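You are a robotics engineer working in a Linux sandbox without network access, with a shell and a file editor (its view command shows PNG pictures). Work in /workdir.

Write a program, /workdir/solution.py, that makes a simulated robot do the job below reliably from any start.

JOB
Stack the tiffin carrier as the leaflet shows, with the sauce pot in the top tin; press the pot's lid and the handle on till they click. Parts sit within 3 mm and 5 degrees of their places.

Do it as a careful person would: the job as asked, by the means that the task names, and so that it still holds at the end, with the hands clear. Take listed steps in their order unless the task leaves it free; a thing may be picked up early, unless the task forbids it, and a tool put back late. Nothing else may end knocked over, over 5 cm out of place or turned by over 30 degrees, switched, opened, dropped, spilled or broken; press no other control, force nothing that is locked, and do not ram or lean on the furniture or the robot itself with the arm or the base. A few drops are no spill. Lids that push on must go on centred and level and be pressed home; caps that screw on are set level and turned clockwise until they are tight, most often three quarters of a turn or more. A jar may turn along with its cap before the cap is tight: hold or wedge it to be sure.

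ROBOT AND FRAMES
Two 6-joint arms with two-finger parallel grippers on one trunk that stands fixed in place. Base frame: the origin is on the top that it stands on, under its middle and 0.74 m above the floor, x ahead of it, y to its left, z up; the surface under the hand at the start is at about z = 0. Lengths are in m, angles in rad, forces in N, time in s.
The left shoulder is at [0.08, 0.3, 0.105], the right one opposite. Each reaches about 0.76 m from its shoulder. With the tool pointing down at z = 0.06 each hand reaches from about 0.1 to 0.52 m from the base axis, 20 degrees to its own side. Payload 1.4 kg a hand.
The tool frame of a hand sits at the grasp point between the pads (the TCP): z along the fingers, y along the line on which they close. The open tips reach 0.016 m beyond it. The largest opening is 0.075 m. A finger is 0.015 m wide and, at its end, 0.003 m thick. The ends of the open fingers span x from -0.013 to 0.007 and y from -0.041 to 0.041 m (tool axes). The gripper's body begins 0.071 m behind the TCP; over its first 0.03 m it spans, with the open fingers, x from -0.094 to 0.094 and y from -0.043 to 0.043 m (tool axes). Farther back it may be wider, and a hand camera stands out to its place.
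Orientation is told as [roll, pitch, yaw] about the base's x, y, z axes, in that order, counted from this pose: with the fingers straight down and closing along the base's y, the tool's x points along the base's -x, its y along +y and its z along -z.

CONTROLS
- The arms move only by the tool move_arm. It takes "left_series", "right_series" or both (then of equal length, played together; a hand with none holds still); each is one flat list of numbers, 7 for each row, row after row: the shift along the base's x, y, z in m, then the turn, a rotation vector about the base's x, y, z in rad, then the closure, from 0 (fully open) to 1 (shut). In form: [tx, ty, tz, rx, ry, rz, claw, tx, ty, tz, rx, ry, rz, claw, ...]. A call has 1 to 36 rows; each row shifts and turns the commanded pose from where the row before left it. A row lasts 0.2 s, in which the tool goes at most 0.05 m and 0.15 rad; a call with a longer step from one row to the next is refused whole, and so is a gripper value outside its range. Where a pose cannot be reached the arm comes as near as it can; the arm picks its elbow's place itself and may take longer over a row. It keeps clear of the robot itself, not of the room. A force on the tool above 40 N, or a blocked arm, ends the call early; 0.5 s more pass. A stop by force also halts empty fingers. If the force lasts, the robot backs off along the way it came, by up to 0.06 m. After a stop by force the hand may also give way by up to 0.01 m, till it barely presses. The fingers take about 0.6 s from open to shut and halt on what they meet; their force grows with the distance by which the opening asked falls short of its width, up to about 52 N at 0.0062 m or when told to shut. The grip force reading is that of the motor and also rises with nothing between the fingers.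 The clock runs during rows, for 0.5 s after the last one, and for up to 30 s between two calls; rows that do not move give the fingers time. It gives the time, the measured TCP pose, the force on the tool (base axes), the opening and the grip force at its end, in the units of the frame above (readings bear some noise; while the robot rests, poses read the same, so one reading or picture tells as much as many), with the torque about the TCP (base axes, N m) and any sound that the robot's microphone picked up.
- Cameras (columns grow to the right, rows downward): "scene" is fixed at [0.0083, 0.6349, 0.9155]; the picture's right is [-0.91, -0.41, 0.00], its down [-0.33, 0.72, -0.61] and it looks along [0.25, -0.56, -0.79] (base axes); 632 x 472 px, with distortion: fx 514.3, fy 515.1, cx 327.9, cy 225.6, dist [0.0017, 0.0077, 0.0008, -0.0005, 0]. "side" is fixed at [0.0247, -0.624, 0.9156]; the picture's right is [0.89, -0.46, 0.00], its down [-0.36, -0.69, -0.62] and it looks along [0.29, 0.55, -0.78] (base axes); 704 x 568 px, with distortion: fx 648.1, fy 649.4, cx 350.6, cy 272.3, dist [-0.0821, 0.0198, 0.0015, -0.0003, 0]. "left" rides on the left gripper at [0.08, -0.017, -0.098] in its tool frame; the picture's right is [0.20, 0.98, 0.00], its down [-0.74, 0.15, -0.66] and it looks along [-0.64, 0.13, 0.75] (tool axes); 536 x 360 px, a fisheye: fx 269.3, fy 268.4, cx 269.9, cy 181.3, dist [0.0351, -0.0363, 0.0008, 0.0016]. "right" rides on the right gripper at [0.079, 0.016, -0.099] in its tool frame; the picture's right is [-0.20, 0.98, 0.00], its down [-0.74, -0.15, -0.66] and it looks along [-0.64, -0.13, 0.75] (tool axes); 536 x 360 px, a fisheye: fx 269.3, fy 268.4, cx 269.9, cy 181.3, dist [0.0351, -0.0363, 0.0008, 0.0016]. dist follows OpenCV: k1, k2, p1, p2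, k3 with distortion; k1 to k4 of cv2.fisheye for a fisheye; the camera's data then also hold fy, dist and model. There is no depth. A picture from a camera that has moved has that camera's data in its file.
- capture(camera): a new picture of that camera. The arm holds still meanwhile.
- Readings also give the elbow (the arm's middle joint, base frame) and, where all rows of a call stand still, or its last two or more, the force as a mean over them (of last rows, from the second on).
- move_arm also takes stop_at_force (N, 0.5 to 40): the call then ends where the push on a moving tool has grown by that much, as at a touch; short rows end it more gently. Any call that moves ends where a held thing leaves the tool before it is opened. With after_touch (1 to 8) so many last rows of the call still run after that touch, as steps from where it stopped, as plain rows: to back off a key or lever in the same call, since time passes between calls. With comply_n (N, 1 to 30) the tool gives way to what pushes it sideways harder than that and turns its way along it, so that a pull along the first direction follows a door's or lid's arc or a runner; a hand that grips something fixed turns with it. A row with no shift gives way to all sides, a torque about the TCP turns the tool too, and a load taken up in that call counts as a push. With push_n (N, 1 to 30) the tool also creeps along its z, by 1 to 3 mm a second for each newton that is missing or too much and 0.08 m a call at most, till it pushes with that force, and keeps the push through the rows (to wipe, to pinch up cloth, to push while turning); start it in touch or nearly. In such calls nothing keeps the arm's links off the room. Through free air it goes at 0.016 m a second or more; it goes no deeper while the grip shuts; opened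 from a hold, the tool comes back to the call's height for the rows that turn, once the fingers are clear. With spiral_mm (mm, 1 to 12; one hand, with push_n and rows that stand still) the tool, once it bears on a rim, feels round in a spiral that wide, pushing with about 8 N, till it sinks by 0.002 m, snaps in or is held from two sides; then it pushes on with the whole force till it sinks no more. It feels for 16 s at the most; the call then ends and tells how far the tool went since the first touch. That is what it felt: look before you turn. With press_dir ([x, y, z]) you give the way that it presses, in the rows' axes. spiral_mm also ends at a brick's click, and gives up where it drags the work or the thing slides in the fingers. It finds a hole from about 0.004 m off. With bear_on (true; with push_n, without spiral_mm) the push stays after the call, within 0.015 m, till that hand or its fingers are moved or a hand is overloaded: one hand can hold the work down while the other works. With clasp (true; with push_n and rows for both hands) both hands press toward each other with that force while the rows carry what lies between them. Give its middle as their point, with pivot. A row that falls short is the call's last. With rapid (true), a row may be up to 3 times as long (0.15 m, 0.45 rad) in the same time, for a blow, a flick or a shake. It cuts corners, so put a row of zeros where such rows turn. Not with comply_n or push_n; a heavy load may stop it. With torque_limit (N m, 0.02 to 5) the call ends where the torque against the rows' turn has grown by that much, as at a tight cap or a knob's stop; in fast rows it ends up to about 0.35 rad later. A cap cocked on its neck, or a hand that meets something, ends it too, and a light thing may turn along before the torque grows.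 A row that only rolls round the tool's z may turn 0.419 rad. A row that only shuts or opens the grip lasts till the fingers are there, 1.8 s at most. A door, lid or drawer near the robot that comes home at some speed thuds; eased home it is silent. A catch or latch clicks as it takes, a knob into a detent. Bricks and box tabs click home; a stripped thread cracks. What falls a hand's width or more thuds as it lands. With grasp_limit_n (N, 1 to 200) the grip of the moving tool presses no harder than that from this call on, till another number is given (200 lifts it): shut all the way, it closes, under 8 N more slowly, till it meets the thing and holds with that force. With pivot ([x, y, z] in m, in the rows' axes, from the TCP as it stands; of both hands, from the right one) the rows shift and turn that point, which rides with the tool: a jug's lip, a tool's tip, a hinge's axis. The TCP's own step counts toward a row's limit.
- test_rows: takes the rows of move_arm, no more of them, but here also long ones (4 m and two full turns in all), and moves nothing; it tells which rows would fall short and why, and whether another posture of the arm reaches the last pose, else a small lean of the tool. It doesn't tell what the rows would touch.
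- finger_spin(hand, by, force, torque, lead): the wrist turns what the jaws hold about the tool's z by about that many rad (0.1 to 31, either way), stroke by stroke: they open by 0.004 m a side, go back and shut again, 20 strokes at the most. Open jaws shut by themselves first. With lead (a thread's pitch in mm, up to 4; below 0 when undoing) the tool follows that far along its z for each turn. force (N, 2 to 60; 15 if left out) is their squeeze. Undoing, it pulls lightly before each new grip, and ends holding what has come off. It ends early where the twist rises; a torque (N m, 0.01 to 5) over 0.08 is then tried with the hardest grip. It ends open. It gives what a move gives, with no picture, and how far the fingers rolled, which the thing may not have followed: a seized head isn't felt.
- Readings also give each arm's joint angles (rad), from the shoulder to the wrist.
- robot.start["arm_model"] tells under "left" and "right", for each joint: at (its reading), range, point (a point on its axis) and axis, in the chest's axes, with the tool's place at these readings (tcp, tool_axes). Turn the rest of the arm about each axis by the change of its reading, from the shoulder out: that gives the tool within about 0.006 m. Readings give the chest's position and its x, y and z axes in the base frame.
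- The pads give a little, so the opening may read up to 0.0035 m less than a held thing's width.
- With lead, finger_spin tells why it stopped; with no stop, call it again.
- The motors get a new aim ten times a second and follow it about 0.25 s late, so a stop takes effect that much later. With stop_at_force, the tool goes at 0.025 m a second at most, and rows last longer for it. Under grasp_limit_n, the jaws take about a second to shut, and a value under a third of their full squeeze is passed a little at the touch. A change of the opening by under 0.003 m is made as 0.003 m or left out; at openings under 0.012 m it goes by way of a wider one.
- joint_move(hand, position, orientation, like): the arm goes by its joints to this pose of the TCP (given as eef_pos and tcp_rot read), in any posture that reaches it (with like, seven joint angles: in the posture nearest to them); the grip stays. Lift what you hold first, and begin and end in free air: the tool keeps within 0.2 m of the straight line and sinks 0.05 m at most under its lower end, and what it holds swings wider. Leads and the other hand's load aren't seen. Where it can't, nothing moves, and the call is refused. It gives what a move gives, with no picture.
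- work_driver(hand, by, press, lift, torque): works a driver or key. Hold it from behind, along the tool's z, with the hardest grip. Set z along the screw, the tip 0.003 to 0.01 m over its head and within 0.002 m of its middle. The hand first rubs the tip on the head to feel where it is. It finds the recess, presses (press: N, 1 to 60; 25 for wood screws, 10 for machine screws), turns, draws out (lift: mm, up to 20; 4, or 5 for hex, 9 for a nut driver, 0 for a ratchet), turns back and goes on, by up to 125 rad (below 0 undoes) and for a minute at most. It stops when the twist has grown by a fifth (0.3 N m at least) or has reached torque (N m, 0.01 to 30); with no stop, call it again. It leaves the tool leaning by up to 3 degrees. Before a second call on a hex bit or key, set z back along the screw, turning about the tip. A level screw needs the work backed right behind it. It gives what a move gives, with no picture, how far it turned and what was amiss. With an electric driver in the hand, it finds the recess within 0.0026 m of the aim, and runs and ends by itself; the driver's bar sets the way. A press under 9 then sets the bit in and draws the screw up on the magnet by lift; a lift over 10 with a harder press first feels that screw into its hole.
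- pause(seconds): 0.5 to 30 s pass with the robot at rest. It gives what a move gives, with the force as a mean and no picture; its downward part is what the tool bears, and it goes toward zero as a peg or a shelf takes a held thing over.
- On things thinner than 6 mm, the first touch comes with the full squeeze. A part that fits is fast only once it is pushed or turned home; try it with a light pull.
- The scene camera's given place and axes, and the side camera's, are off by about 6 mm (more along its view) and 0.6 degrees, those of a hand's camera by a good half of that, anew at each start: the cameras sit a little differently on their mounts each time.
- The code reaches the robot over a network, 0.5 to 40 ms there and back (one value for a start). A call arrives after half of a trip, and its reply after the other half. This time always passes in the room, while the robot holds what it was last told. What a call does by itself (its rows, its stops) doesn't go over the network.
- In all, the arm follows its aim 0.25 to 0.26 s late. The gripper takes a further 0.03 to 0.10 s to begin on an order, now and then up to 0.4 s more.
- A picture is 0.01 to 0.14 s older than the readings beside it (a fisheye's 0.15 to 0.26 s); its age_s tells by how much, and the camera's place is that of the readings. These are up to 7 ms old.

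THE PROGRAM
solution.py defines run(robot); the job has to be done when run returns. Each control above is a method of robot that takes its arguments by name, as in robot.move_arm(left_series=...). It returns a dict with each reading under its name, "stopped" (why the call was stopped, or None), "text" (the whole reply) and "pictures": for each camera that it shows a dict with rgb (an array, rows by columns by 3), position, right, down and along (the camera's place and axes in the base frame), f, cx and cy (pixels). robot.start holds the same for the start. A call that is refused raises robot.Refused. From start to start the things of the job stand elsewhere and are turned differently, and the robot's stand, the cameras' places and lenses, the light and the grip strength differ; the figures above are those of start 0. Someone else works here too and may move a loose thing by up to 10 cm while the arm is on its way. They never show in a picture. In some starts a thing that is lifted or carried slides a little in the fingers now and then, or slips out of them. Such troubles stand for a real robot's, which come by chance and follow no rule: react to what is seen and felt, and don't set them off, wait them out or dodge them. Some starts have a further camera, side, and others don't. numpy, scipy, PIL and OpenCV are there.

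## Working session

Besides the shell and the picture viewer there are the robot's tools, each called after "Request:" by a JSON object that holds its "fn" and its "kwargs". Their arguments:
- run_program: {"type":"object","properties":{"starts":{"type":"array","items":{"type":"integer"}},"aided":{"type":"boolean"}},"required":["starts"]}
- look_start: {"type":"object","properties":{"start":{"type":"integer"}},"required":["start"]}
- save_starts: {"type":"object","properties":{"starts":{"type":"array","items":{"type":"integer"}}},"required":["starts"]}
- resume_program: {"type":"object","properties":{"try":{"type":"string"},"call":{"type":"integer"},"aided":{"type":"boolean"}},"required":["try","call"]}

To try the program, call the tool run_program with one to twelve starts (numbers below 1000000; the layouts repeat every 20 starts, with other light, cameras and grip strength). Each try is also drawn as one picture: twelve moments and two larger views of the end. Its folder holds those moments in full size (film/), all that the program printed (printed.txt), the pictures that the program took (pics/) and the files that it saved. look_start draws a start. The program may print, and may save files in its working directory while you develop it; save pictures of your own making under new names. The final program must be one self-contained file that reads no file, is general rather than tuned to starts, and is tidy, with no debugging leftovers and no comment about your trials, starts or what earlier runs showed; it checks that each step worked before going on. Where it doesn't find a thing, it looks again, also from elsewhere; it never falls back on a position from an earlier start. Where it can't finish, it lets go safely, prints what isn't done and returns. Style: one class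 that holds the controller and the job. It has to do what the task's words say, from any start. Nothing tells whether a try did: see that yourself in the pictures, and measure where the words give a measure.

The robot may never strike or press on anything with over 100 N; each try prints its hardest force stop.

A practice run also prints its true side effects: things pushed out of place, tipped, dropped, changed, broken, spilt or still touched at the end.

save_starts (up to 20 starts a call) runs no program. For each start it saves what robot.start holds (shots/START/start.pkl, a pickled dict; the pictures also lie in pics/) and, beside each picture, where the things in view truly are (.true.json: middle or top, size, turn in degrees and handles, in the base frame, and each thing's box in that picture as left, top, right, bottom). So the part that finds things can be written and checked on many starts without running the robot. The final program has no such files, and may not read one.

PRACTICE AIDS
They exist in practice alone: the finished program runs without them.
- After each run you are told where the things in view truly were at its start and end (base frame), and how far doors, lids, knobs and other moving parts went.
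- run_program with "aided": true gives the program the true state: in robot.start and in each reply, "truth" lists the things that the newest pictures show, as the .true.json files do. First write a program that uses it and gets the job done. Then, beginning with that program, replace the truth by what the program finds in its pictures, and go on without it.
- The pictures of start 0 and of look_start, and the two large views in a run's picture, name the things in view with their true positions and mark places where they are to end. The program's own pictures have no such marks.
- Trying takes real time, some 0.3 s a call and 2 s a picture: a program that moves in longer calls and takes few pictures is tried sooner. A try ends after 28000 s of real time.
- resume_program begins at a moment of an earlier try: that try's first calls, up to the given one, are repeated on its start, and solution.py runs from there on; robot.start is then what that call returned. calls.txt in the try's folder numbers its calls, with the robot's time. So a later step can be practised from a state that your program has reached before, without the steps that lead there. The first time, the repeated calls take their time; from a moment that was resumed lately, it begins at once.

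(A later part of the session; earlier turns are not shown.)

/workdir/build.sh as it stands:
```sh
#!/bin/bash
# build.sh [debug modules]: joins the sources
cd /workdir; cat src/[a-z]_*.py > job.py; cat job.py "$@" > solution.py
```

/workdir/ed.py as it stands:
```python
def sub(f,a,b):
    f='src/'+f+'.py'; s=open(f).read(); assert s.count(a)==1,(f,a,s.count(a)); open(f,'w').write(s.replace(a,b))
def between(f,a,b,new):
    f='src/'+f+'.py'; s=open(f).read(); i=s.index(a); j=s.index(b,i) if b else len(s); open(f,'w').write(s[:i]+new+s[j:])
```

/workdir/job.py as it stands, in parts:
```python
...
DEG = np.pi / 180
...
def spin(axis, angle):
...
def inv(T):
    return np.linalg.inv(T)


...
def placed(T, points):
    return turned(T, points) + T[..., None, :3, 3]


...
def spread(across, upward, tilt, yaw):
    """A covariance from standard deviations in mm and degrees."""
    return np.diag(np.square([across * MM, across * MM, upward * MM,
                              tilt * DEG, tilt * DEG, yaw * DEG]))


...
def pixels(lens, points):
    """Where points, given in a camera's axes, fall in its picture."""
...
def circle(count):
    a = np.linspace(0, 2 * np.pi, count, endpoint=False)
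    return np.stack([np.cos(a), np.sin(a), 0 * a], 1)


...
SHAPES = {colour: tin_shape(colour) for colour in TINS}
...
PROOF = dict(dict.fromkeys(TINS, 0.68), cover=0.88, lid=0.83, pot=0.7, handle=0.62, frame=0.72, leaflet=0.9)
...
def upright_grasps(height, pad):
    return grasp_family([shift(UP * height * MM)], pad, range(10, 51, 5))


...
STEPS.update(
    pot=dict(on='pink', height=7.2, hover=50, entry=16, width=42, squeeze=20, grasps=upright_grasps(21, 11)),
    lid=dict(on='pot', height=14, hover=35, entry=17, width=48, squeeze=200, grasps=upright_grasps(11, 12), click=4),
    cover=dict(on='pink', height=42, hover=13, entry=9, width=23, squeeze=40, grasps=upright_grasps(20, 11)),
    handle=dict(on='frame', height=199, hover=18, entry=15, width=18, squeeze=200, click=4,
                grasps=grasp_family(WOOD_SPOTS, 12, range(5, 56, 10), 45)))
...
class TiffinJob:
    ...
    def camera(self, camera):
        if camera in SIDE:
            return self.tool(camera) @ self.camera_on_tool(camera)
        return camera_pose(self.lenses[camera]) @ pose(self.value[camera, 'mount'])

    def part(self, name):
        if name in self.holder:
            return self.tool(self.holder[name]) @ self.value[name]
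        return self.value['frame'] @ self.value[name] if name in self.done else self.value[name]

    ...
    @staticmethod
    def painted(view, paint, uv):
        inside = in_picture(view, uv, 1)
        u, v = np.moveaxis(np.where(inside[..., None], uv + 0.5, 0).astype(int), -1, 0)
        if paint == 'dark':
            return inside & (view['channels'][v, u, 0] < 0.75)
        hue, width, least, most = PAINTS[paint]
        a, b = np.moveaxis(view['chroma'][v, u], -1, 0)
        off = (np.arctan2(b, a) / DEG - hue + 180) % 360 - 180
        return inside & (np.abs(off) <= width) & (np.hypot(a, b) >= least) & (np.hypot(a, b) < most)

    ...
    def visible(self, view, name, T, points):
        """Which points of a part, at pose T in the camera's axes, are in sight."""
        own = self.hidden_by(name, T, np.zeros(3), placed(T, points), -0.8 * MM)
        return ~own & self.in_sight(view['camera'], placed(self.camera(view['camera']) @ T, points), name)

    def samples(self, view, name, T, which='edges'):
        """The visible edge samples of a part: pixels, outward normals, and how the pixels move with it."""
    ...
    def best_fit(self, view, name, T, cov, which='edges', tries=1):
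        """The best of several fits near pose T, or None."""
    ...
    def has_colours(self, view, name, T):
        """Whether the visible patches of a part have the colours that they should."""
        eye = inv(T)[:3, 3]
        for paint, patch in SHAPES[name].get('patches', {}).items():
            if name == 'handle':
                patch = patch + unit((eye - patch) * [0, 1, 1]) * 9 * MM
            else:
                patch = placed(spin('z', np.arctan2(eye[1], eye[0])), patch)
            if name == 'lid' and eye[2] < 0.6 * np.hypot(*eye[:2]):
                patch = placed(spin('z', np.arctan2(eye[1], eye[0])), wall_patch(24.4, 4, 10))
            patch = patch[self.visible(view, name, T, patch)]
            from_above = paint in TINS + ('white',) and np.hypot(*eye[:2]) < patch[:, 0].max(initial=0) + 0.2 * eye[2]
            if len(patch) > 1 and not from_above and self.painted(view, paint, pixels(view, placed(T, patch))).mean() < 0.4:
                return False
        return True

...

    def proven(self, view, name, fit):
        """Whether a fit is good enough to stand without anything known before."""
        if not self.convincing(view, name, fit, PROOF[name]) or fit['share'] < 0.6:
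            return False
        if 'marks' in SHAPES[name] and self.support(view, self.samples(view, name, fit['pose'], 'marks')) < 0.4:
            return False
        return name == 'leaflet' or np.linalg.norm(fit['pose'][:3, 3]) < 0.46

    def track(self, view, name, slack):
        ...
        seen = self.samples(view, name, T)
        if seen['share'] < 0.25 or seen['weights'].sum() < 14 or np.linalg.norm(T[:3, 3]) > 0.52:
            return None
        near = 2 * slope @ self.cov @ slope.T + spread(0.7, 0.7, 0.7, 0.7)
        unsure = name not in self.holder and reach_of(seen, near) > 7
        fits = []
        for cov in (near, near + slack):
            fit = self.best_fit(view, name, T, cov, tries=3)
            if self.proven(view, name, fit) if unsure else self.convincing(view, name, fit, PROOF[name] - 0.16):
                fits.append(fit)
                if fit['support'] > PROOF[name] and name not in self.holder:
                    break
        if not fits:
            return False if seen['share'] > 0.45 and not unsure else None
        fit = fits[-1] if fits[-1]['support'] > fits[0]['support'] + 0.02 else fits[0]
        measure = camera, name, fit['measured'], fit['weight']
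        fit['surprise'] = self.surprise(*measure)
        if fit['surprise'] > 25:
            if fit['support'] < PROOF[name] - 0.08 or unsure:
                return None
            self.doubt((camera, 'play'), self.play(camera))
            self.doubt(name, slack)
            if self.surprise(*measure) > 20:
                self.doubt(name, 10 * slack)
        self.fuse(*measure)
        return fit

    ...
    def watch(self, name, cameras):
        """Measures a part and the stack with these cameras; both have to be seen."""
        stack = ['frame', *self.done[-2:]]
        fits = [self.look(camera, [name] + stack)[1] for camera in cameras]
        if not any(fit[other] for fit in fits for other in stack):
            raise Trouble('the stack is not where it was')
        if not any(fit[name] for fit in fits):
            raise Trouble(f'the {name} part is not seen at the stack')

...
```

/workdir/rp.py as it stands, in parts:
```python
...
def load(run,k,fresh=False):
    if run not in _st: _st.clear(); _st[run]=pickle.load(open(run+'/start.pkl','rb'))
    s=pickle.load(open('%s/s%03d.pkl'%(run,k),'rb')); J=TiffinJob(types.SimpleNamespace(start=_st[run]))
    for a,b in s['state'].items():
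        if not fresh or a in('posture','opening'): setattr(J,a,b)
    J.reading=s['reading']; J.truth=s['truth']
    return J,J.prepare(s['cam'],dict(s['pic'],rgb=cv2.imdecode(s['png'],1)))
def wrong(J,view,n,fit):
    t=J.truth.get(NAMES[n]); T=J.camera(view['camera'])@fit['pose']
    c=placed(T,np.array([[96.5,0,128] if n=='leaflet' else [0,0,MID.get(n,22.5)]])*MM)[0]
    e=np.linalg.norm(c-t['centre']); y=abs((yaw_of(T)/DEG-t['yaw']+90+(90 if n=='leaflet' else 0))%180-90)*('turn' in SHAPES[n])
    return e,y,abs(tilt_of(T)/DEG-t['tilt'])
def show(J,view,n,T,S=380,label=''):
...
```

```bash
cd /workdir && F='route|creep'; echo == 203; grep -B22 -A14 "TROUBLE the yellow" runs/015_start203/log.txt | grep -vE "route" | cut -c1-170;  echo ...; grep -B14 -A10 "TROUBLE the blue" runs/015_start203/log.txt | grep -vE "route" | cut -c1-170
```

```text
== 203
[272|370]      green sup 0.55 sh 0.41 sur 2 e[-10.8   4.6  -0.3] y0.7 t0/0
[272|370]      cover FAIL e[-11.8   5.2  -0.3] t0/0
[272|370]      frame sup 0.80 sh 0.41 sur 6 e[-10.2   5.   -0.5] y0.5 t0/0
[272|370]      handle sup 0.67 sh 0.75 sur 5 e[-8.   5.1 -0.6] y0.3 t91/95
[272|370]      NEW yellow sup 0.84 sh 0.75 e[-10.4   4.2   2. ] y-0.7 t6/7
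[272|371] GRASP yellow right take 0.73 both 0.45 lean 45
[281|384]   creep 0 [-0.4  2.4 -2.3  0.2 -0.4 -0.4] [ 0.  -1.2  0. ]
[282|384] PIC 54 right
[282|385]      yellow sup 0.78 sh 0.57 sur 11 e[-11.4   4.4   2. ] y-0.5 t6/7
[297|393]   creep 15 [ 0.5  0.2  0.  -0.1  0.1  0.1] [ 0.5  0.8 -0.1]
[298|393] PIC 55 right
[298|394]      yellow sup 0.75 sh 0.64 sur 3 e[-11.5   4.3   2. ] y-0.5 t6/7
[298|394]   creep 0 [ 0.3 -0.1  0.1  0.1  0.1  0. ] [ 0.5  0.8 -0.1]
[304|397]   creep 6 [-0.   0.6 -0.4 -0.2  0.1  0.2] [-0.3 -0.2  1.1]
[306|399]   GAP 0.0041 force 60 [ 0.2 -0.4  0.3]
[312|406] PIC 56 right
[312|406]      yellow sup 0.80 sh 0.58 sur 7 e[-9.5  4.5  2.1] y0.4 t7/8
[312|407] OBS ['right']
[313|409]    ! move_arm {'stopped': 'stopped in row 7 (right hand): the held thing left the tool; the commanded pose is now the measured one', 'stopped in row 7 (right ha
[315|410] TROUBLE the yellow part slipped out of the fingers
[315|410] FIND yellow
[321|419] PIC 57 left
[321|419]      pot sup 0.76 sh 0.73 sur 9 e[-14.2   3.9   4.1] t2/0
[321|419]      yellow sup 0.77 sh 0.75 sur 2 e[-9.7  4.1 -0.6] y1.0 t8/9
[321|419]      pink sup 0.91 sh 0.66 sur 3 e[-14.3   3.9   1.5] y0.7 t0/0
[321|419]      blue sup 0.76 sh 0.62 sur 7 e[-9.2  4.7  1.6] y-0.5 t1/0
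[321|420]      cover sup 0.94 sh 0.44 sur 2 e[-12.    5.4  -0.4] t0/0
[321|420]      green sup 0.70 sh 0.71 sur 3 e[-11.    5.1   0.7] y0.4 t0/0
[321|420]      frame sup 0.72 sh 0.63 sur 19 e[-10.6   5.1   0.4] y0.3 t0/0
[321|420] GRASP yellow right take 0.98 both 0.93 lean 42
...
[435|587]      cover sup 0.96 sh 0.56 sur 0 e[-11.5   5.5  -0.2] t0/0
[435|587]      handle sup 0.60 sh 0.72 sur 2 e[-8.5  5.  -0.5] y0.4 t91/95
[435|587] GRASP blue left take 0.92 both 0.92 lean 33
[439|592]   creep 0 [ 1.9  0.1  1.1 -0.3 -0.  -0.5] [-0.1  0.4 -0.2]
[440|593] PIC 80 left
[440|593]      blue sup 0.74 sh 0.74 sur 14 e[-9.   4.4  0.5] y-0.4 t0/0
[450|599]   creep 10 [ 0.1  0.4 -0.4 -0.1 -0.1 -0.2] [-0.4 -0.5  0.5]
[451|600] PIC 81 left
[451|600]      blue sup 0.79 sh 0.68 sur 3 e[-9.   4.4  0.5] y-0.4 t0/0
[451|600]   creep 0 [ 0.7  0.3 -0.4  0.  -0.1 -0.2] [-0.4 -0.5  0.5]
[455|603]   creep 4 [-0.4  0.   0.1 -0.3 -0.1  0.1] [-1.  -0.2 -0.6]
[457|607]   GAP 0.0025 force 60 [ 0.2 -0.2  1.2]
[458|610]    ! move_arm {'stopped': 'stopped in row 8 (left hand): the held thing left the tool; the commanded pose is now the measured one', 'stopped in row 8 (left hand
[460|611] TROUBLE the blue part slipped out of the fingers
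[460|611] FIND blue
[467|616] PIC 82 left
[467|616]      blue sup 0.75 sh 0.74 sur 0 e[-7.6  3.7  0.6] y0.1 t0/0
[467|616]      handle sup 0.70 sh 0.49 sur 21 e[-8.5  4.9 -0.5] y0.3 t91/95
[467|616]      lid sup 0.85 sh 1.00 sur 1 e[-7.3  4.4  1. ] t2/0
[467|617] GRASP blue left take 0.90 both 0.90 lean 30
[473|623]   creep 0 [ 1.7 -0.1 -1.8 -0.2 -0.4  0.1] [0.1 0.6 0.6]
[474|624] PIC 83 left
```

```bash
cd /workdir && echo == 205; grep -B16 -A3 "TROUBLE the pot" runs/015_start205/log.txt | grep -vE "route|(blue|frame|yellow) sup" | cut -c1-170; echo == 207; grep -B6 -A8 "TROUBLE the blue" runs/015_start207/log.txt | grep -vE "route" | cut -c1-170; echo; grep -B90 -A1 "TROUBLE the pink" runs/015_start207/log.txt | grep -E "PIC|pink|TROU" | cut -c1-170; echo;  grep -B10 -A24 "TROUBLE the lid" runs/015_start207/log.txt | grep -vE "route" | cut -c1-200
```

```text
== 205
[456|751] PIC 103 right
[456|751]      pot sup 0.71 sh 0.35 sur 1 e[16.7 -2.2  0.2] t0/1
[456|751]      pink sup 0.79 sh 0.63 sur 4 e[16.3 -2.8 -0.6] y0.3 t1/0
[457|752] PIC 104 left
[457|752]      pot sup 0.88 sh 0.51 sur 4 e[16.7 -2.1  0.2] t0/1
[457|752]      pink sup 0.79 sh 0.60 sur 4 e[16.2 -2.7 -0.5] y0.3 t1/0
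[457|752]   off pot h16: 0.5 0.5 t0.5 [-0.5  0.1 -0.4] ([0.404, 0.001, 0.172], -80.0, 1) ([0.405, 0.0, 0.113], -90.0)
[459|756]   creep 2 [-0.6  0.3 -0.3  0.  -0.   0.1] [ 1.1 -0.5 -1.2]
[467|771] PIC 105 right
[467|771]      pink sup 0.75 sh 0.59 sur 6 e[16.6 -2.9  0.5] y-0.8 t1/0
[468|772] PIC 106 left
[468|772]      pink sup 0.74 sh 0.56 sur 1 e[16.4 -2.9  0.5] y-0.7 t1/0
[468|773] TROUBLE the pot part is not seen at the stack
[468|773]   off pot h0: 1.3 -0.3 t0.9 [0.3 0.  1.9] ([0.405, 0.001, 0.156], -79.0, 0) ([0.405, 0.0, 0.113], -90.0)
[473|782]   creep 5 [ 0.   0.4 -0.1 -0.1  0.  -0.3] [-1.   1.1 -0.4]
[475|786]   creep 2 [ 0.1 -0.1 -0.1 -0.2 -0.  -0.1] [-0.1  0.1  0.3]
--
[507|838]      pink sup 0.79 sh 0.69 sur 3 e[16.3 -3.1 -0.8] y-0.6 t1/0
[508|839] PIC 114 left
[508|839]      pot sup 0.84 sh 0.51 sur 5 e[16.9 -3.2 -0.7] t0/1
[508|839]      pink sup 0.82 sh 0.61 sur 4 e[16.2 -3.1 -0.7] y-0.6 t1/0
[508|839]   off pot h16: 0.4 0.7 t0.2 [-0.3  0.6 -0.3] ([0.404, 0.001, 0.173], -80.0, 1) ([0.405, 0.0, 0.113], -90.0)
[510|843]   creep 2 [ 0.3 -0.4 -1.1  0.   0.1  0.3] [ 0.6 -0.3  0.7]
[518|856] PIC 115 right
[518|856]      pink sup 0.72 sh 0.63 sur 3 e[16.2 -3.2  0.3] y-0.7 t1/0
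[519|857] PIC 116 left
[519|858]      pink sup 0.77 sh 0.56 sur 0 e[16.1 -3.2  0.3] y-0.7 t1/0
[519|858] TROUBLE the pot part is not seen at the stack
[519|858]   off pot h0: 1.2 -0.4 t0.7 [ 0.2 -0.8  1.3] ([0.405, 0.001, 0.156], -79.0, 0) ([0.405, 0.0, 0.113], -90.0)
[524|869]   creep 5 [-0.6 -0.3 -0.1 -0.1  0.1 -0.3] [-0.4 -0.3 -0.7]
[527|874]   creep 3 [-0.3 -0.2 -0.5 -0.2  0.1  0.1] [ 0.3 -0.4  0.3]
== 207
[289|419] GRASP blue left take 0.94 both 0.94 lean 33
[296|432]   creep 0 [-1.4 -0.8 -1.5 -0.1 -0.2 -0.1] [0.1 0.2 0.6]
[297|432] PIC 64 left
[297|433]      blue FAIL e[-8.8  3.1  0.3] y0.5 t8/8
[297|433] TROUBLE the blue part is not where it was
[297|433] FIND blue
[303|441] PIC 65 right
[303|442]      blue FAIL e[-8.8  3.1  0.3] y0.5 t8/8
[303|442]      yellow sup 0.78 sh 0.36 sur 2 e[-12.1   1.5   0.3] y-0.1 t0/0
[303|442]      handle sup 0.68 sh 0.32 sur 4 e[-8.6  5.9 -0.8] y0.2 t1/0
[303|442]      frame sup 0.74 sh 0.26 sur 4 e[-12.5   2.8  -0.6] y0.4 t0/0

[437|662] PIC 94 right
[437|663]      pink sup 0.65 sh 0.64 sur 4 e[-13.5   5.8  -0.2] y0.5 t0/0
[438|664] PIC 95 left
[438|664]      pink sup 0.88 sh 0.53 sur 1 e[-13.3   5.3  -0. ] y0.4 t0/0
[438|665]   off pink h61: 5.9 0.2 t0.6 [ 0.2  1.  -2.3] ([0.406, 0.099, 0.218], 90.0, 0) ([0.405, 0.1, 0.113], -90.0)
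[442|669] PIC 96 right
[442|669]      pink sup 0.67 sh 0.65 sur 2 e[-13.8   4.9   0.5] y0.8 t0/0
[443|670] PIC 97 left
[443|670]      pink sup 0.86 sh 0.53 sur 0 e[-14.5   4.5   0.7] y0.6 t0/0
[443|671]   off pink h61: 4.8 -0.6 t0.5 [-0.7  0.6 -1.9] ([0.41, 0.1, 0.217], 91.0, 0) ([0.405, 0.1, 0.113], -90.0)
[454|681] PIC 98 right
[454|681]      pink sup 0.64 sh 0.63 sur 1 e[-12.8   4.6   0.3] y0.3 t0/0
[455|682] PIC 99 left
[455|682]      pink sup 0.86 sh 0.53 sur 1 e[-12.8   4.6   0.3] y0.3 t0/0
[455|683]   off pink h61: 7.1 -2.5 t0.5 [-0.5  0.2 -1.2] ([0.406, 0.101, 0.215], 90.0, 0) ([0.405, 0.1, 0.113], -90.0)
[466|694] PIC 100 right
[466|694]      pink sup 0.70 sh 0.66 sur 1 e[-13.2   5.4   0.1] y0.2 t1/0
[467|696] PIC 101 left
[467|696]      pink sup 0.90 sh 0.53 sur 1 e[-13.6   5.1   0.2] y-0.0 t1/0
[467|696]   off pink h61: 6.2 3.1 t0.5 [ 0.  -0.9 -2. ] ([0.41, 0.1, 0.221], 93.0, 0) ([0.405, 0.1, 0.113], -90.0)
[480|708] PIC 102 right
[480|709]      pink sup 0.66 sh 0.64 sur 2 e[-12.6   5.    0.9] y0.4 t0/0
[481|710] PIC 103 left
[481|710]      pink sup 0.85 sh 0.53 sur 1 e[-12.6   5.    0.9] y0.3 t0/0
[481|711]   off pink h61: 6.0 -0.9 t0.1 [-0.3 -0.3 -1.8] ([0.406, 0.1, 0.216], 90.0, 0) ([0.405, 0.1, 0.113], -90.0)
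[487|716] PIC 104 right
[487|716]      pink sup 0.63 sh 0.65 sur 1 e[-12.8   5.1   0.6] y0.9 t0/0
[488|718] PIC 105 left
[488|718]      pink sup 0.90 sh 0.53 sur 0 e[-13.3   4.8   0.7] y0.7 t0/0
[488|718]   off pink h61: 4.5 -0.4 t0.1 [-1.  -0.5 -2.4] ([0.409, 0.1, 0.217], 91.0, 0) ([0.405, 0.1, 0.113], -90.0)
[500|729] PIC 106 right
[500|729]      pink sup 0.68 sh 0.59 sur 4 e[-11.8   4.3   0.1] y-0.3 t0/0
[501|730] PIC 107 left
[501|730]      pink sup 0.86 sh 0.53 sur 1 e[-11.8   4.2   0.1] y-0.3 t0/0
[501|731]   off pink h61: 7.5 1.2 t0.5 [-0.4 -0.5 -2. ] ([0.406, 0.101, 0.219], 90.0, 0) ([0.405, 0.1, 0.113], -90.0)
[507|736] PIC 108 right
[507|737]      pink sup 0.68 sh 0.65 sur 5 e[-12.7   4.2   0.7] y0.8 t0/0
[508|738] PIC 109 left
[508|738]      pink sup 0.88 sh 0.53 sur 1 e[-13.4   3.8   0.8] y0.6 t0/0
[508|739]   off pink h61: 6.4 -0.4 t0.3 [-0.6 -0.7 -1.2] ([0.41, 0.1, 0.217], 92.0, 0) ([0.405, 0.1, 0.113], -90.0)
[508|739] TROUBLE the pink part does not line up
[508|739]   off pink h0: 6.4 60.6 t0.3 [-0.6 -0.7 -1.2] ([0.41, 0.1, 0.217], 92.0, 0) ([0.405, 0.1, 0.113], -90.0)

[662|966]      lid sup 0.87 sh 1.00 sur 15 e[-7.5  2.7 -0.7] t1/0
[664|967]   creep 2 [-0.7 -0.6 -0.1  0.1  0.2 -0.1] [0.3 1.4 0.1]
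[666|969]   creep 2 [ 0.4  0.1 -0.2 -0.1 -0.   0.3] [ 0.1 -0.1 -0.9]
[668|971]   GAP 0.0473 force 49 [ 0.2 -0.2  0.5]
[672|978] PIC 144 right
[672|978]      lid sup 0.94 sh 0.72 sur 1 e[-7.7  3.2  1.3] t1/0
[674|986] OBS ['left', 'right']
[676|996]    ! move_arm {'stopped': 'stopped in row 11 (right hand): the held thing left the tool; the commanded pose is now the measured one', 'heard': 'thud', 'stopped in row 11 (right hand)': 'the 
[678|997] TROUBLE the lid part slipped out of the fingers
[678|997] FIND lid
[683|1006] PIC 145 left
[683|1006]      lid sup 0.95 sh 1.00 sur 0 e[-8.3  1.9 -2.7] t0/0
[683|1006]      handle sup 0.72 sh 0.77 sur 7 e[-8.7  5.4 -0.5] y0.1 t1/0
[683|1007] GRASP lid left take 0.93 both 0.44 lean 25
[687|1012]   creep 0 [ 1.  -0.9 -0.2  0.3 -0.2  0.5] [-1.1  0.  -0.4]
[688|1013] PIC 146 left
[688|1013]      lid sup 0.94 sh 1.00 sur 14 e[-8.6  4.1 -1.8] t0/0
[692|1016]   creep 4 [ 0.5 -0.7  1.1 -0.5 -0.  -0.1] [0.9 0.7 0.4]
[693|1016] PIC 147 left
[693|1016]      lid sup 0.90 sh 1.00 sur 7 e[-8.7  4.  -1.9] t1/0
[699|1020]   creep 6 [-0.2 -0.1 -0.4 -0.   0.  -0.1] [ 0.8 -0.3 -0.3]
[705|1024]   creep 6 [ 0.2  0.1  0.6 -0.   0.   0.1] [-0.1 -0.1  0.5]
[708|1030]   GAP 0.0474 force 50 [ 0.  -0.4  0.2]
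[712|1037] PIC 148 left
[712|1037]      lid sup 0.96 sh 0.69 sur 1 e[-8.1  5.3 -0.5] t2/1
[720|1052] PIC 149 right
[720|1053]      pot sup 0.77 sh 0.65 sur 2 e[-11.3   4.2   0.5] t1/0
[720|1053]      pink sup 0.76 sh 0.67 sur 9 e[-10.3   5.1  -0.2] y0.5 t1/0
[720|1053]      green sup 0.60 sh 0.28 sur 12 e[-9.   5.  -0.9] y0.1 t0/0
```

```bash
cd /workdir && export OMP_NUM_THREADS=1 && sed -n '/^\[43[0-9]|/,/^\[48[2-9]|/p' runs/015_start207/log.txt | cut -c1-150 | head -70; cat > t.py <<'E'
from rp import *
ims=[]
for run,k,n in [('runs/015_start205',162,'handle'),('runs/015_start205',163,'handle'),('runs/015_start205',166,'handle'),('runs/015_start207',64,'blue'),('runs/015_start207',65,'blue'),('runs/015_start216',160,'cover')]:
    J,v=load(run,k); T=inv(J.camera(v['camera']))@J.part(n)
    f=J.best_fit(v,n,T,spread(3,3,2,2),tries=3)
    print(k,n,f and (f['support'],f['share'],f['length'],J.has_colours(v,n,f['pose'])))
    ims.append(show(J,v,n,f['pose'] if f else T,560,'%d %s'%(k,n)))
cv2.imwrite('v/a.png',np.vstack([np.hstack(ims[:3]),np.hstack(ims[3:])])[...,::-1])
E
python t.py
```

```text
[431|655]   creep 2 [-0.2  0.1 -1.4  0.   0.1  0.2] [-0.1 -0.6 -1. ]
[436|662]   creep 5 [-0.8 -0.1 -0.2 -0.1 -0.2  0.1] [ 0.2  1.  -2.3]
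[437|662] PIC 94 right
[437|663]      pink sup 0.65 sh 0.64 sur 4 e[-13.5   5.8  -0.2] y0.5 t0/0
[437|663]      blue sup 0.63 sh 0.76 sur 4 e[-11.1   6.2  -0.5] y0.1 t1/0
[437|663]      yellow sup 0.79 sh 0.42 sur 9 e[-11.6   4.9  -0.1] y0.2 t0/0
[437|663]      frame sup 0.77 sh 0.52 sur 5 e[-11.6   5.2  -0.9] y0.4 t0/0
[438|664] PIC 95 left
[438|664]      pink sup 0.88 sh 0.53 sur 1 e[-13.3   5.3  -0. ] y0.4 t0/0
[438|664]      blue sup 0.63 sh 0.37 sur 4 e[-11.2   5.9  -0.4] y0.3 t1/0
[438|665]      frame sup 0.78 sh 0.24 sur 26 e[-9.1  5.9 -0.9] y2.3 t0/0
[438|665]   off pink h61: 5.9 0.2 t0.6 [ 0.2  1.  -2.3] ([0.406, 0.099, 0.218], 90.0, 0) ([0.405, 0.1, 0.113], -90.0)
[441|668]   creep 3 [-0.2  0.2  0.4  0.  -0.1  0.6] [-0.7  0.6 -1.9]
[442|669] PIC 96 right
[442|669]      pink sup 0.67 sh 0.65 sur 2 e[-13.8   4.9   0.5] y0.8 t0/0
[442|669]      blue sup 0.65 sh 0.79 sur 7 e[-11.    6.2  -0.3] y0.1 t1/0
[442|669]      yellow sup 0.79 sh 0.43 sur 5 e[-11.3   5.1  -0.1] y-0.1 t1/0
[442|669]      frame sup 0.79 sh 0.51 sur 4 e[-11.3   5.4  -0.9] y0.2 t1/0
[443|670] PIC 97 left
[443|670]      pink sup 0.86 sh 0.53 sur 0 e[-14.5   4.5   0.7] y0.6 t0/0
[443|671]      blue sup 0.61 sh 0.35 sur 8 e[-11.7   5.6  -0.1] y-0.1 t1/0
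[443|671]      frame sup 0.80 sh 0.34 sur 12 e[-11.6   5.2  -0.9] y0.1 t0/0
[443|671]   off pink h61: 4.8 -0.6 t0.5 [-0.7  0.6 -1.9] ([0.41, 0.1, 0.217], 91.0, 0) ([0.405, 0.1, 0.113], -90.0)
[453|680]   creep 10 [ 0.1  0.7  2.4 -0.2 -0.3 -0.1] [-0.5  0.2 -1.2]
[454|681] PIC 98 right
[454|681]      pink sup 0.64 sh 0.63 sur 1 e[-12.8   4.6   0.3] y0.3 t0/0
[454|681]      blue sup 0.69 sh 0.78 sur 1 e[-11.7   5.7  -0.1] y-0.1 t1/0
[454|681]      yellow sup 0.79 sh 0.40 sur 5 e[-11.6   4.8  -0. ] y-0.2 t1/0
[454|681]      frame sup 0.75 sh 0.52 sur 4 e[-11.6   5.1  -0.9] y0.1 t0/0
[455|682] PIC 99 left
[455|682]      pink sup 0.86 sh 0.53 sur 1 e[-12.8   4.6   0.3] y0.3 t0/0
[455|683]      blue sup 0.56 sh 0.38 sur 5 e[-11.7   5.5  -0.1] y-0.1 t1/0
[455|683]      frame sup 0.83 sh 0.27 sur 51 e[-8.3  5.4 -0.9] y2.9 t1/0
[455|683]   off pink h61: 7.1 -2.5 t0.5 [-0.5  0.2 -1.2] ([0.406, 0.101, 0.215], 90.0, 0) ([0.405, 0.1, 0.113], -90.0)
[465|694]   creep 10 [-0.4  0.  -3.   0.3  0.2 -0.2] [ 0.  -0.9 -2. ]
[466|694] PIC 100 right
[466|694]      pink sup 0.70 sh 0.66 sur 1 e[-13.2   5.4   0.1] y0.2 t1/0
[466|695]      blue sup 0.65 sh 0.79 sur 9 e[-10.6   5.8  -0.2] y0.0 t1/0
[466|695]      yellow sup 0.80 sh 0.42 sur 5 e[-10.9   4.8  -0.1] y-0.2 t1/0
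[466|695]      frame sup 0.75 sh 0.52 sur 5 e[-10.9   5.   -0.9] y0.1 t1/0
[467|696] PIC 101 left
[467|696]      pink sup 0.90 sh 0.53 sur 1 e[-13.6   5.1   0.2] y-0.0 t1/0
[467|696]      blue sup 0.61 sh 0.35 sur 3 e[-11.2   5.4  -0.1] y-0.2 t1/0
[467|696]      frame sup 0.83 sh 0.37 sur 12 e[-11.1   5.   -0.9] y0.1 t0/0
[467|696]   off pink h61: 6.2 3.1 t0.5 [ 0.  -0.9 -2. ] ([0.41, 0.1, 0.221], 93.0, 0) ([0.405, 0.1, 0.113], -90.0)
[479|708]   creep 12 [-0.  -0.1  0.8  0.1 -0.2 -0.2] [-0.3 -0.3 -1.8]
[480|708] PIC 102 right
[480|709]      pink sup 0.66 sh 0.64 sur 2 e[-12.6   5.    0.9] y0.4 t0/0
[480|709]      blue sup 0.66 sh 0.79 sur 0 e[-11.3   5.4  -0. ] y-0.2 t1/0
[480|709]      yellow sup 0.80 sh 0.41 sur 3 e[-11.1   4.6  -0. ] y-0.2 t1/0
[480|709]      frame sup 0.77 sh 0.50 sur 4 e[-11.2   4.9  -0.9] y0.1 t0/0
[481|710] PIC 103 left
[481|710]      pink sup 0.85 sh 0.53 sur 1 e[-12.6   5.    0.9] y0.3 t0/0
[481|710]      blue sup 0.57 sh 0.36 sur 3 e[-11.3   5.3  -0. ] y-0.1 t1/0
[481|711]      frame sup 0.78 sh 0.26 sur 35 e[-8.5  5.6 -1. ] y1.8 t1/0
[481|711]   off pink h61: 6.0 -0.9 t0.1 [-0.3 -0.3 -1.8] ([0.406, 0.1, 0.216], 90.0, 0) ([0.405, 0.1, 0.113], -90.0)
[486|716]   creep 5 [-0.4  0.1  0.5 -0.1  0.  -0. ] [-1.  -0.5 -2.4]
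162 handle (np.float64(0.7945700962338121), np.float64(0.6840890959775866), np.float64(130.41596935180877), True)
163 handle (np.float64(0.7551333013934488), np.float64(0.7774834140769075), np.float64(156.29259664020674), False)
166 handle (np.float64(0.8195698303303699), np.float64(0.7613618213643617), np.float64(151.59587205930086), False)
64 blue (np.float64(0.7884958416337826), np.float64(0.6477586679253854), np.float64(272.4703402382279), False)
65 blue (np.float64(0.732014884788174), np.float64(0.7463346121772577), np.float64(274.668764670773), False)
160 cover (np.float64(0.7993809759806566), np.float64(0.7282613632956823), np.float64(94.18452856874232), False)
```

View /workdir/v/a.png

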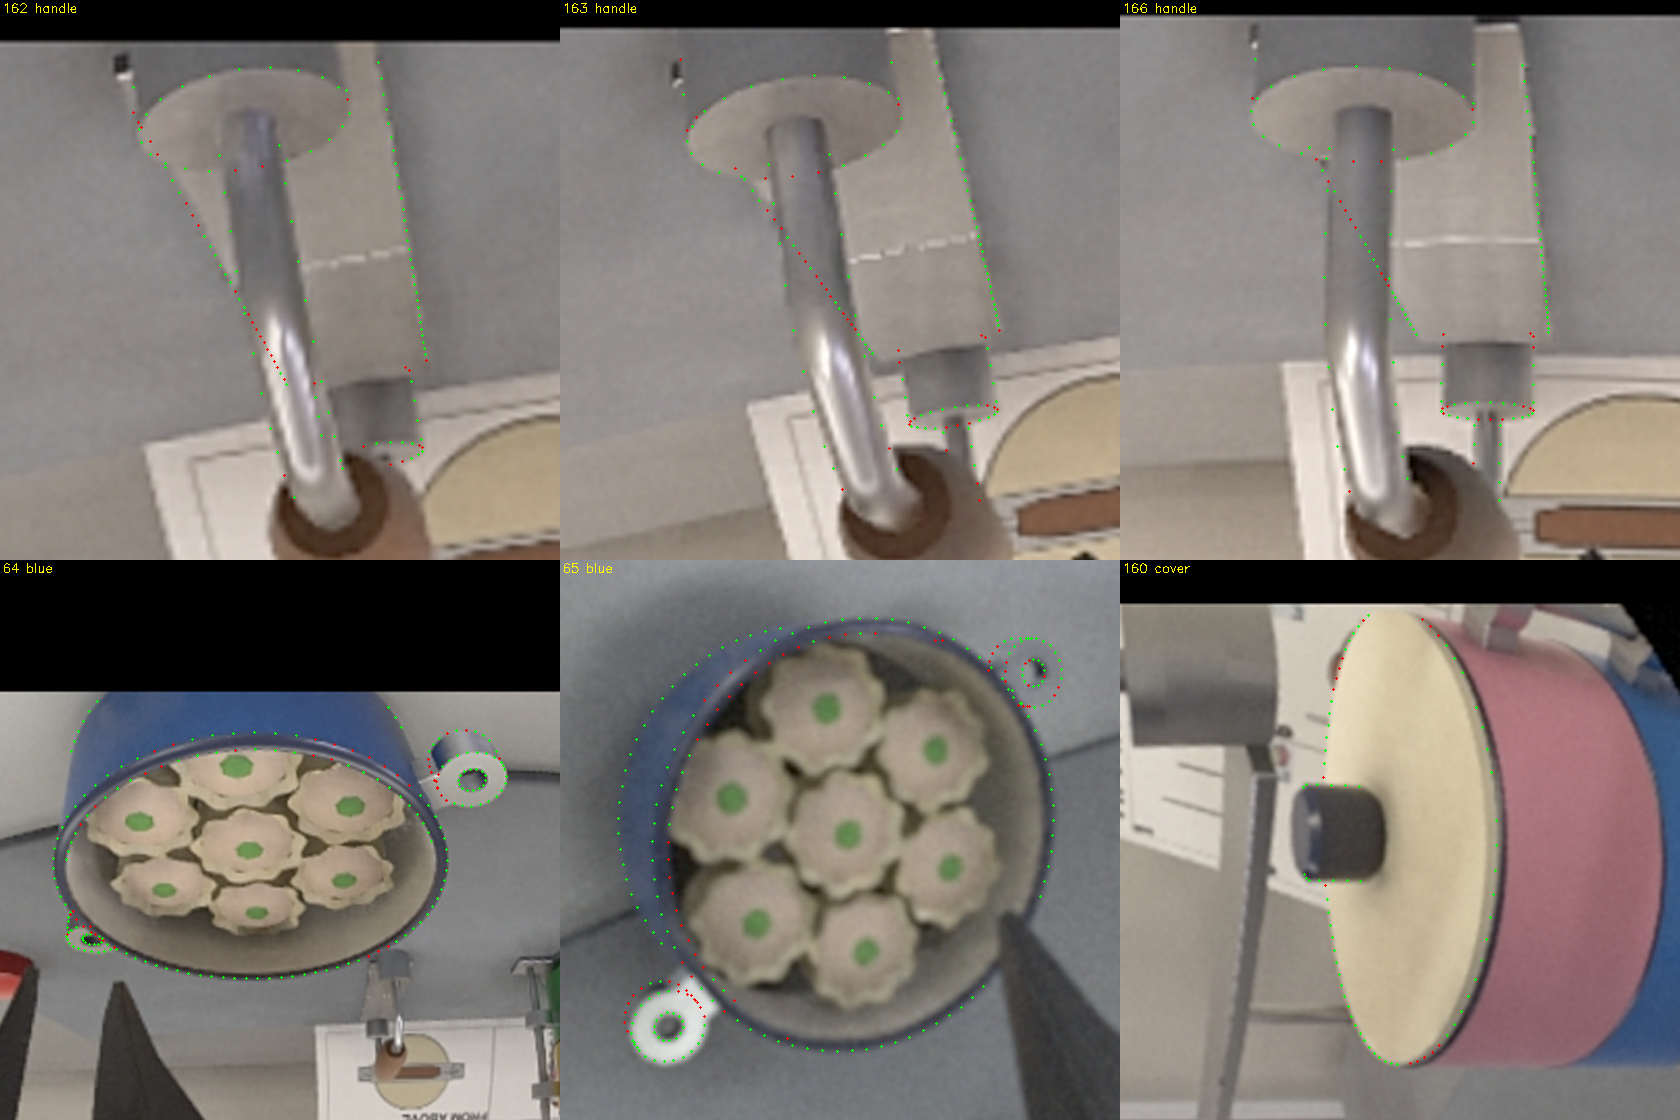

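```bash
cd /workdir && export OMP_NUM_THREADS=1 && cat > t.py <<'E'
from rp import *
for run,k,n in [('runs/015_start207',64,'blue'),('runs/015_start207',65,'blue'),('runs/015_start216',160,'cover')]:
    J,v=load(run,k); T=inv(J.camera(v['camera']))@J.part(n)
    f=J.best_fit(v,n,T,spread(3,3,2,2),tries=3); T=f['pose']; eye=inv(T)[:3,3]
    for paint,patch in SHAPES[n]['patches'].items():
        patch=placed(spin('z', np.arctan2(eye[1], eye[0])), patch); patch=patch[J.visible(v,n,T,patch)]
        uv=pixels(v,placed(T,patch)).round().astype(int); c=v['chroma'][uv[:,1],uv[:,0]]
        print(k,paint,(np.arctan2(c[:,1],c[:,0])/DEG%360).round(),np.hypot(*c.T).round(2),J.balance[v['camera']])
ims=[]
for k in (95,99,97):
    J,v=load('runs/015_start207',k); n='frame'; T=inv(J.camera(v['camera']))@J.part(n)
    f=J.best_fit(v,n,T,spread(2,0.5,.5,2),tries=3); print(f['support'],f['share'],wrong(J,v,n,f))
    im=cv2.resize(v['rgb'],None,fx=2,fy=2,interpolation=cv2.INTER_CUBIC)
    for u in J.samples(v,n,f['pose'])['uv']: cv2.circle(im,tuple(((u+.5)*2).astype(int)),1,(0,255,0),-1)
    for u in J.samples(v,n,T)['uv']: cv2.circle(im,tuple(((u+.5)*2).astype(int)),1,(255,0,0),-1)
    ims.append(im)
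cv2.imwrite('v/a.png',np.vstack(ims[:2])[...,::-1])
E
python t.py
```

```text
64 blue [256. 249. 254. 248. 248. 249.] [0.22 0.27 0.23 0.5  0.38 0.3 ] [1.         0.99324324 1.00664452]
65 blue [255. 250. 251. 250. 253. 253. 250. 253. 251. 250. 249. 254. 255. 249.] [0.16 0.23 0.27 0.29 0.27 0.22 0.24 0.24 0.27 0.34 0.34 0.32 0.25 0.22] [0.98315069 1.01064964 1.007861  ]
160 cream [72. 74. 74. 71. 71.] [0.22 0.21 0.17 0.2  0.22] [1.01328918 1.00819672 0.98056364]
160 dark [290. 291. 328.   3. 351. 294.] [0.05 0.05 0.03 0.03 0.03 0.04] [1.01328918 1.00819672 0.98056364]
0.8077813840232884 0.2501527576882654 (np.float64(0.010158196315817429), np.float64(2.4636940905650135), np.float64(0.8266279405168292))
0.8668074179637821 0.25418314082813265 (np.float64(0.00912101624824354), np.float64(3.118601287812453), np.float64(0.501547730576896))
0.7580514302008454 0.2767637098752661 (np.float64(0.010058449943664559), np.float64(2.3208728936168086), np.float64(0.8111351376964688))
```

View /workdir/v/a.png

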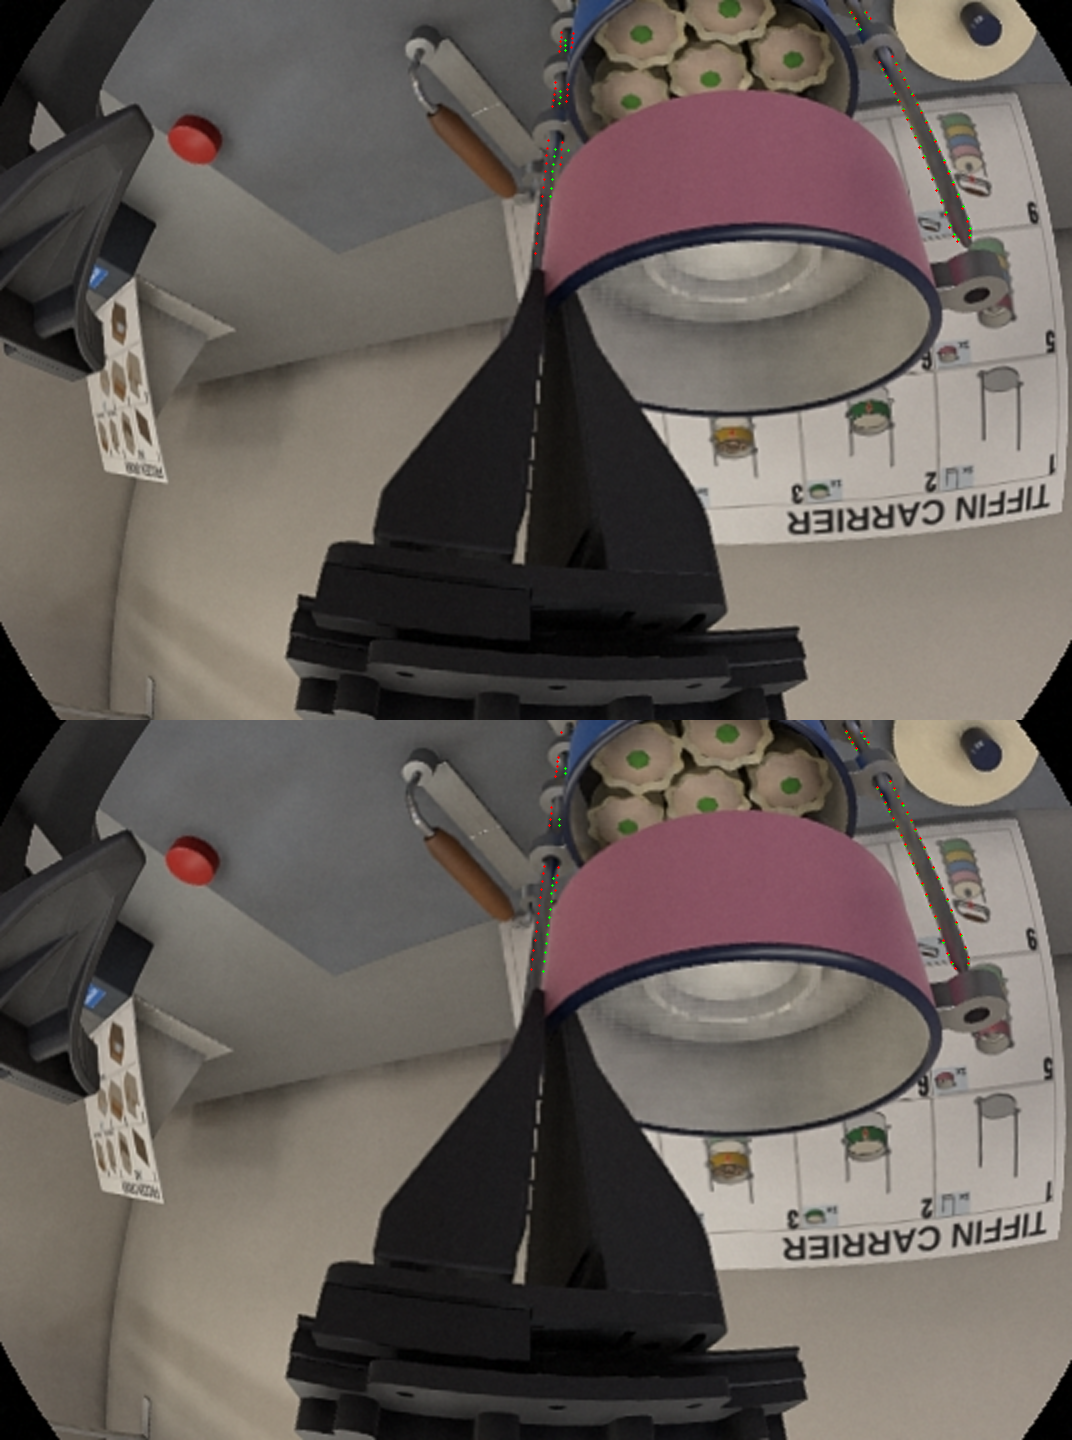

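```bash
cd /workdir && export OMP_NUM_THREADS=1 && cat > t.py <<'E'
from ed import *
sub('a_geo',"pot=dict(on='pink', height=7.2,","pot=dict(on='pink', height=6.7,")
sub('a_geo',"height=14, hover=35, entry=17, width=48, squeeze=200, grasps=upright_grasps(11, 12), click=4)","height=16.4, hover=33, entry=15, width=48, squeeze=200, grasps=upright_grasps(11, 12), click=2)")
sub('a_geo',"cover=dict(on='pink', height=42, hover=13, entry=9,","cover=dict(on='pink', height=41.2, hover=14, entry=10,")
sub('a_geo',"height=199, hover=18, entry=15, width=18, squeeze=200, click=4,","height=197.4, hover=20, entry=17, width=18, squeeze=200, click=2,")
sub('b_see',"    def painted(view, paint, uv):","    def painted(view, paint, uv, faded=1.0):")
sub('b_see',"(np.hypot(a, b) >= least)","(np.hypot(a, b) >= faded * least)")
between('b_see',"            if len(patch) > 1 and not from_above","    def proven(",'''            hits = self.painted(view, paint, pixels(view, placed(T, patch)), 0.7)
            if len(patch) > 1 and not from_above and hits.mean() < 0.4:
                return False
        return True

    def convincing(self, view, name, fit, least, beyond_doubt=1.0):
        """Whether enough of a fit lies on edges; short of beyond_doubt, its colours count too."""
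        return (fit is not None and fit['length'] > 12 and fit['support'] > least
                and (fit['support'] > beyond_doubt or self.has_colours(view, name, fit['pose'])))

''')
sub('b_see',"""            if self.proven(view, name, fit) if unsure else self.convincing(view, name, fit, PROOF[name] - 0.16):
""","""            plain = PROOF[name] - (0.16 if name in self.holder else 0.06)
            if self.proven(view, name, fit) if unsure else self.convincing(view, name, fit, PROOF[name] - 0.16, plain):
""")
sub('b_see',"""            if fit['support'] < PROOF[name] - 0.08 or unsure:
                return None""","""            if fit['support'] < PROOF[name] - 0.08 or unsure or (fit['share'] < 0.4 and name not in self.holder):
                return None""")
sub('g_job',"""        if not any(fit[name] for fit in fits):
            raise""","""        out_of_sight = name in self.holder and all(fit[name] is None for fit in fits)
        if not any(fit[name] for fit in fits) and not out_of_sight:
            raise""")
E
python t.py; ./build.sh dbg.py x1.py; python -c "import solution"
```

```text
(no output)
```

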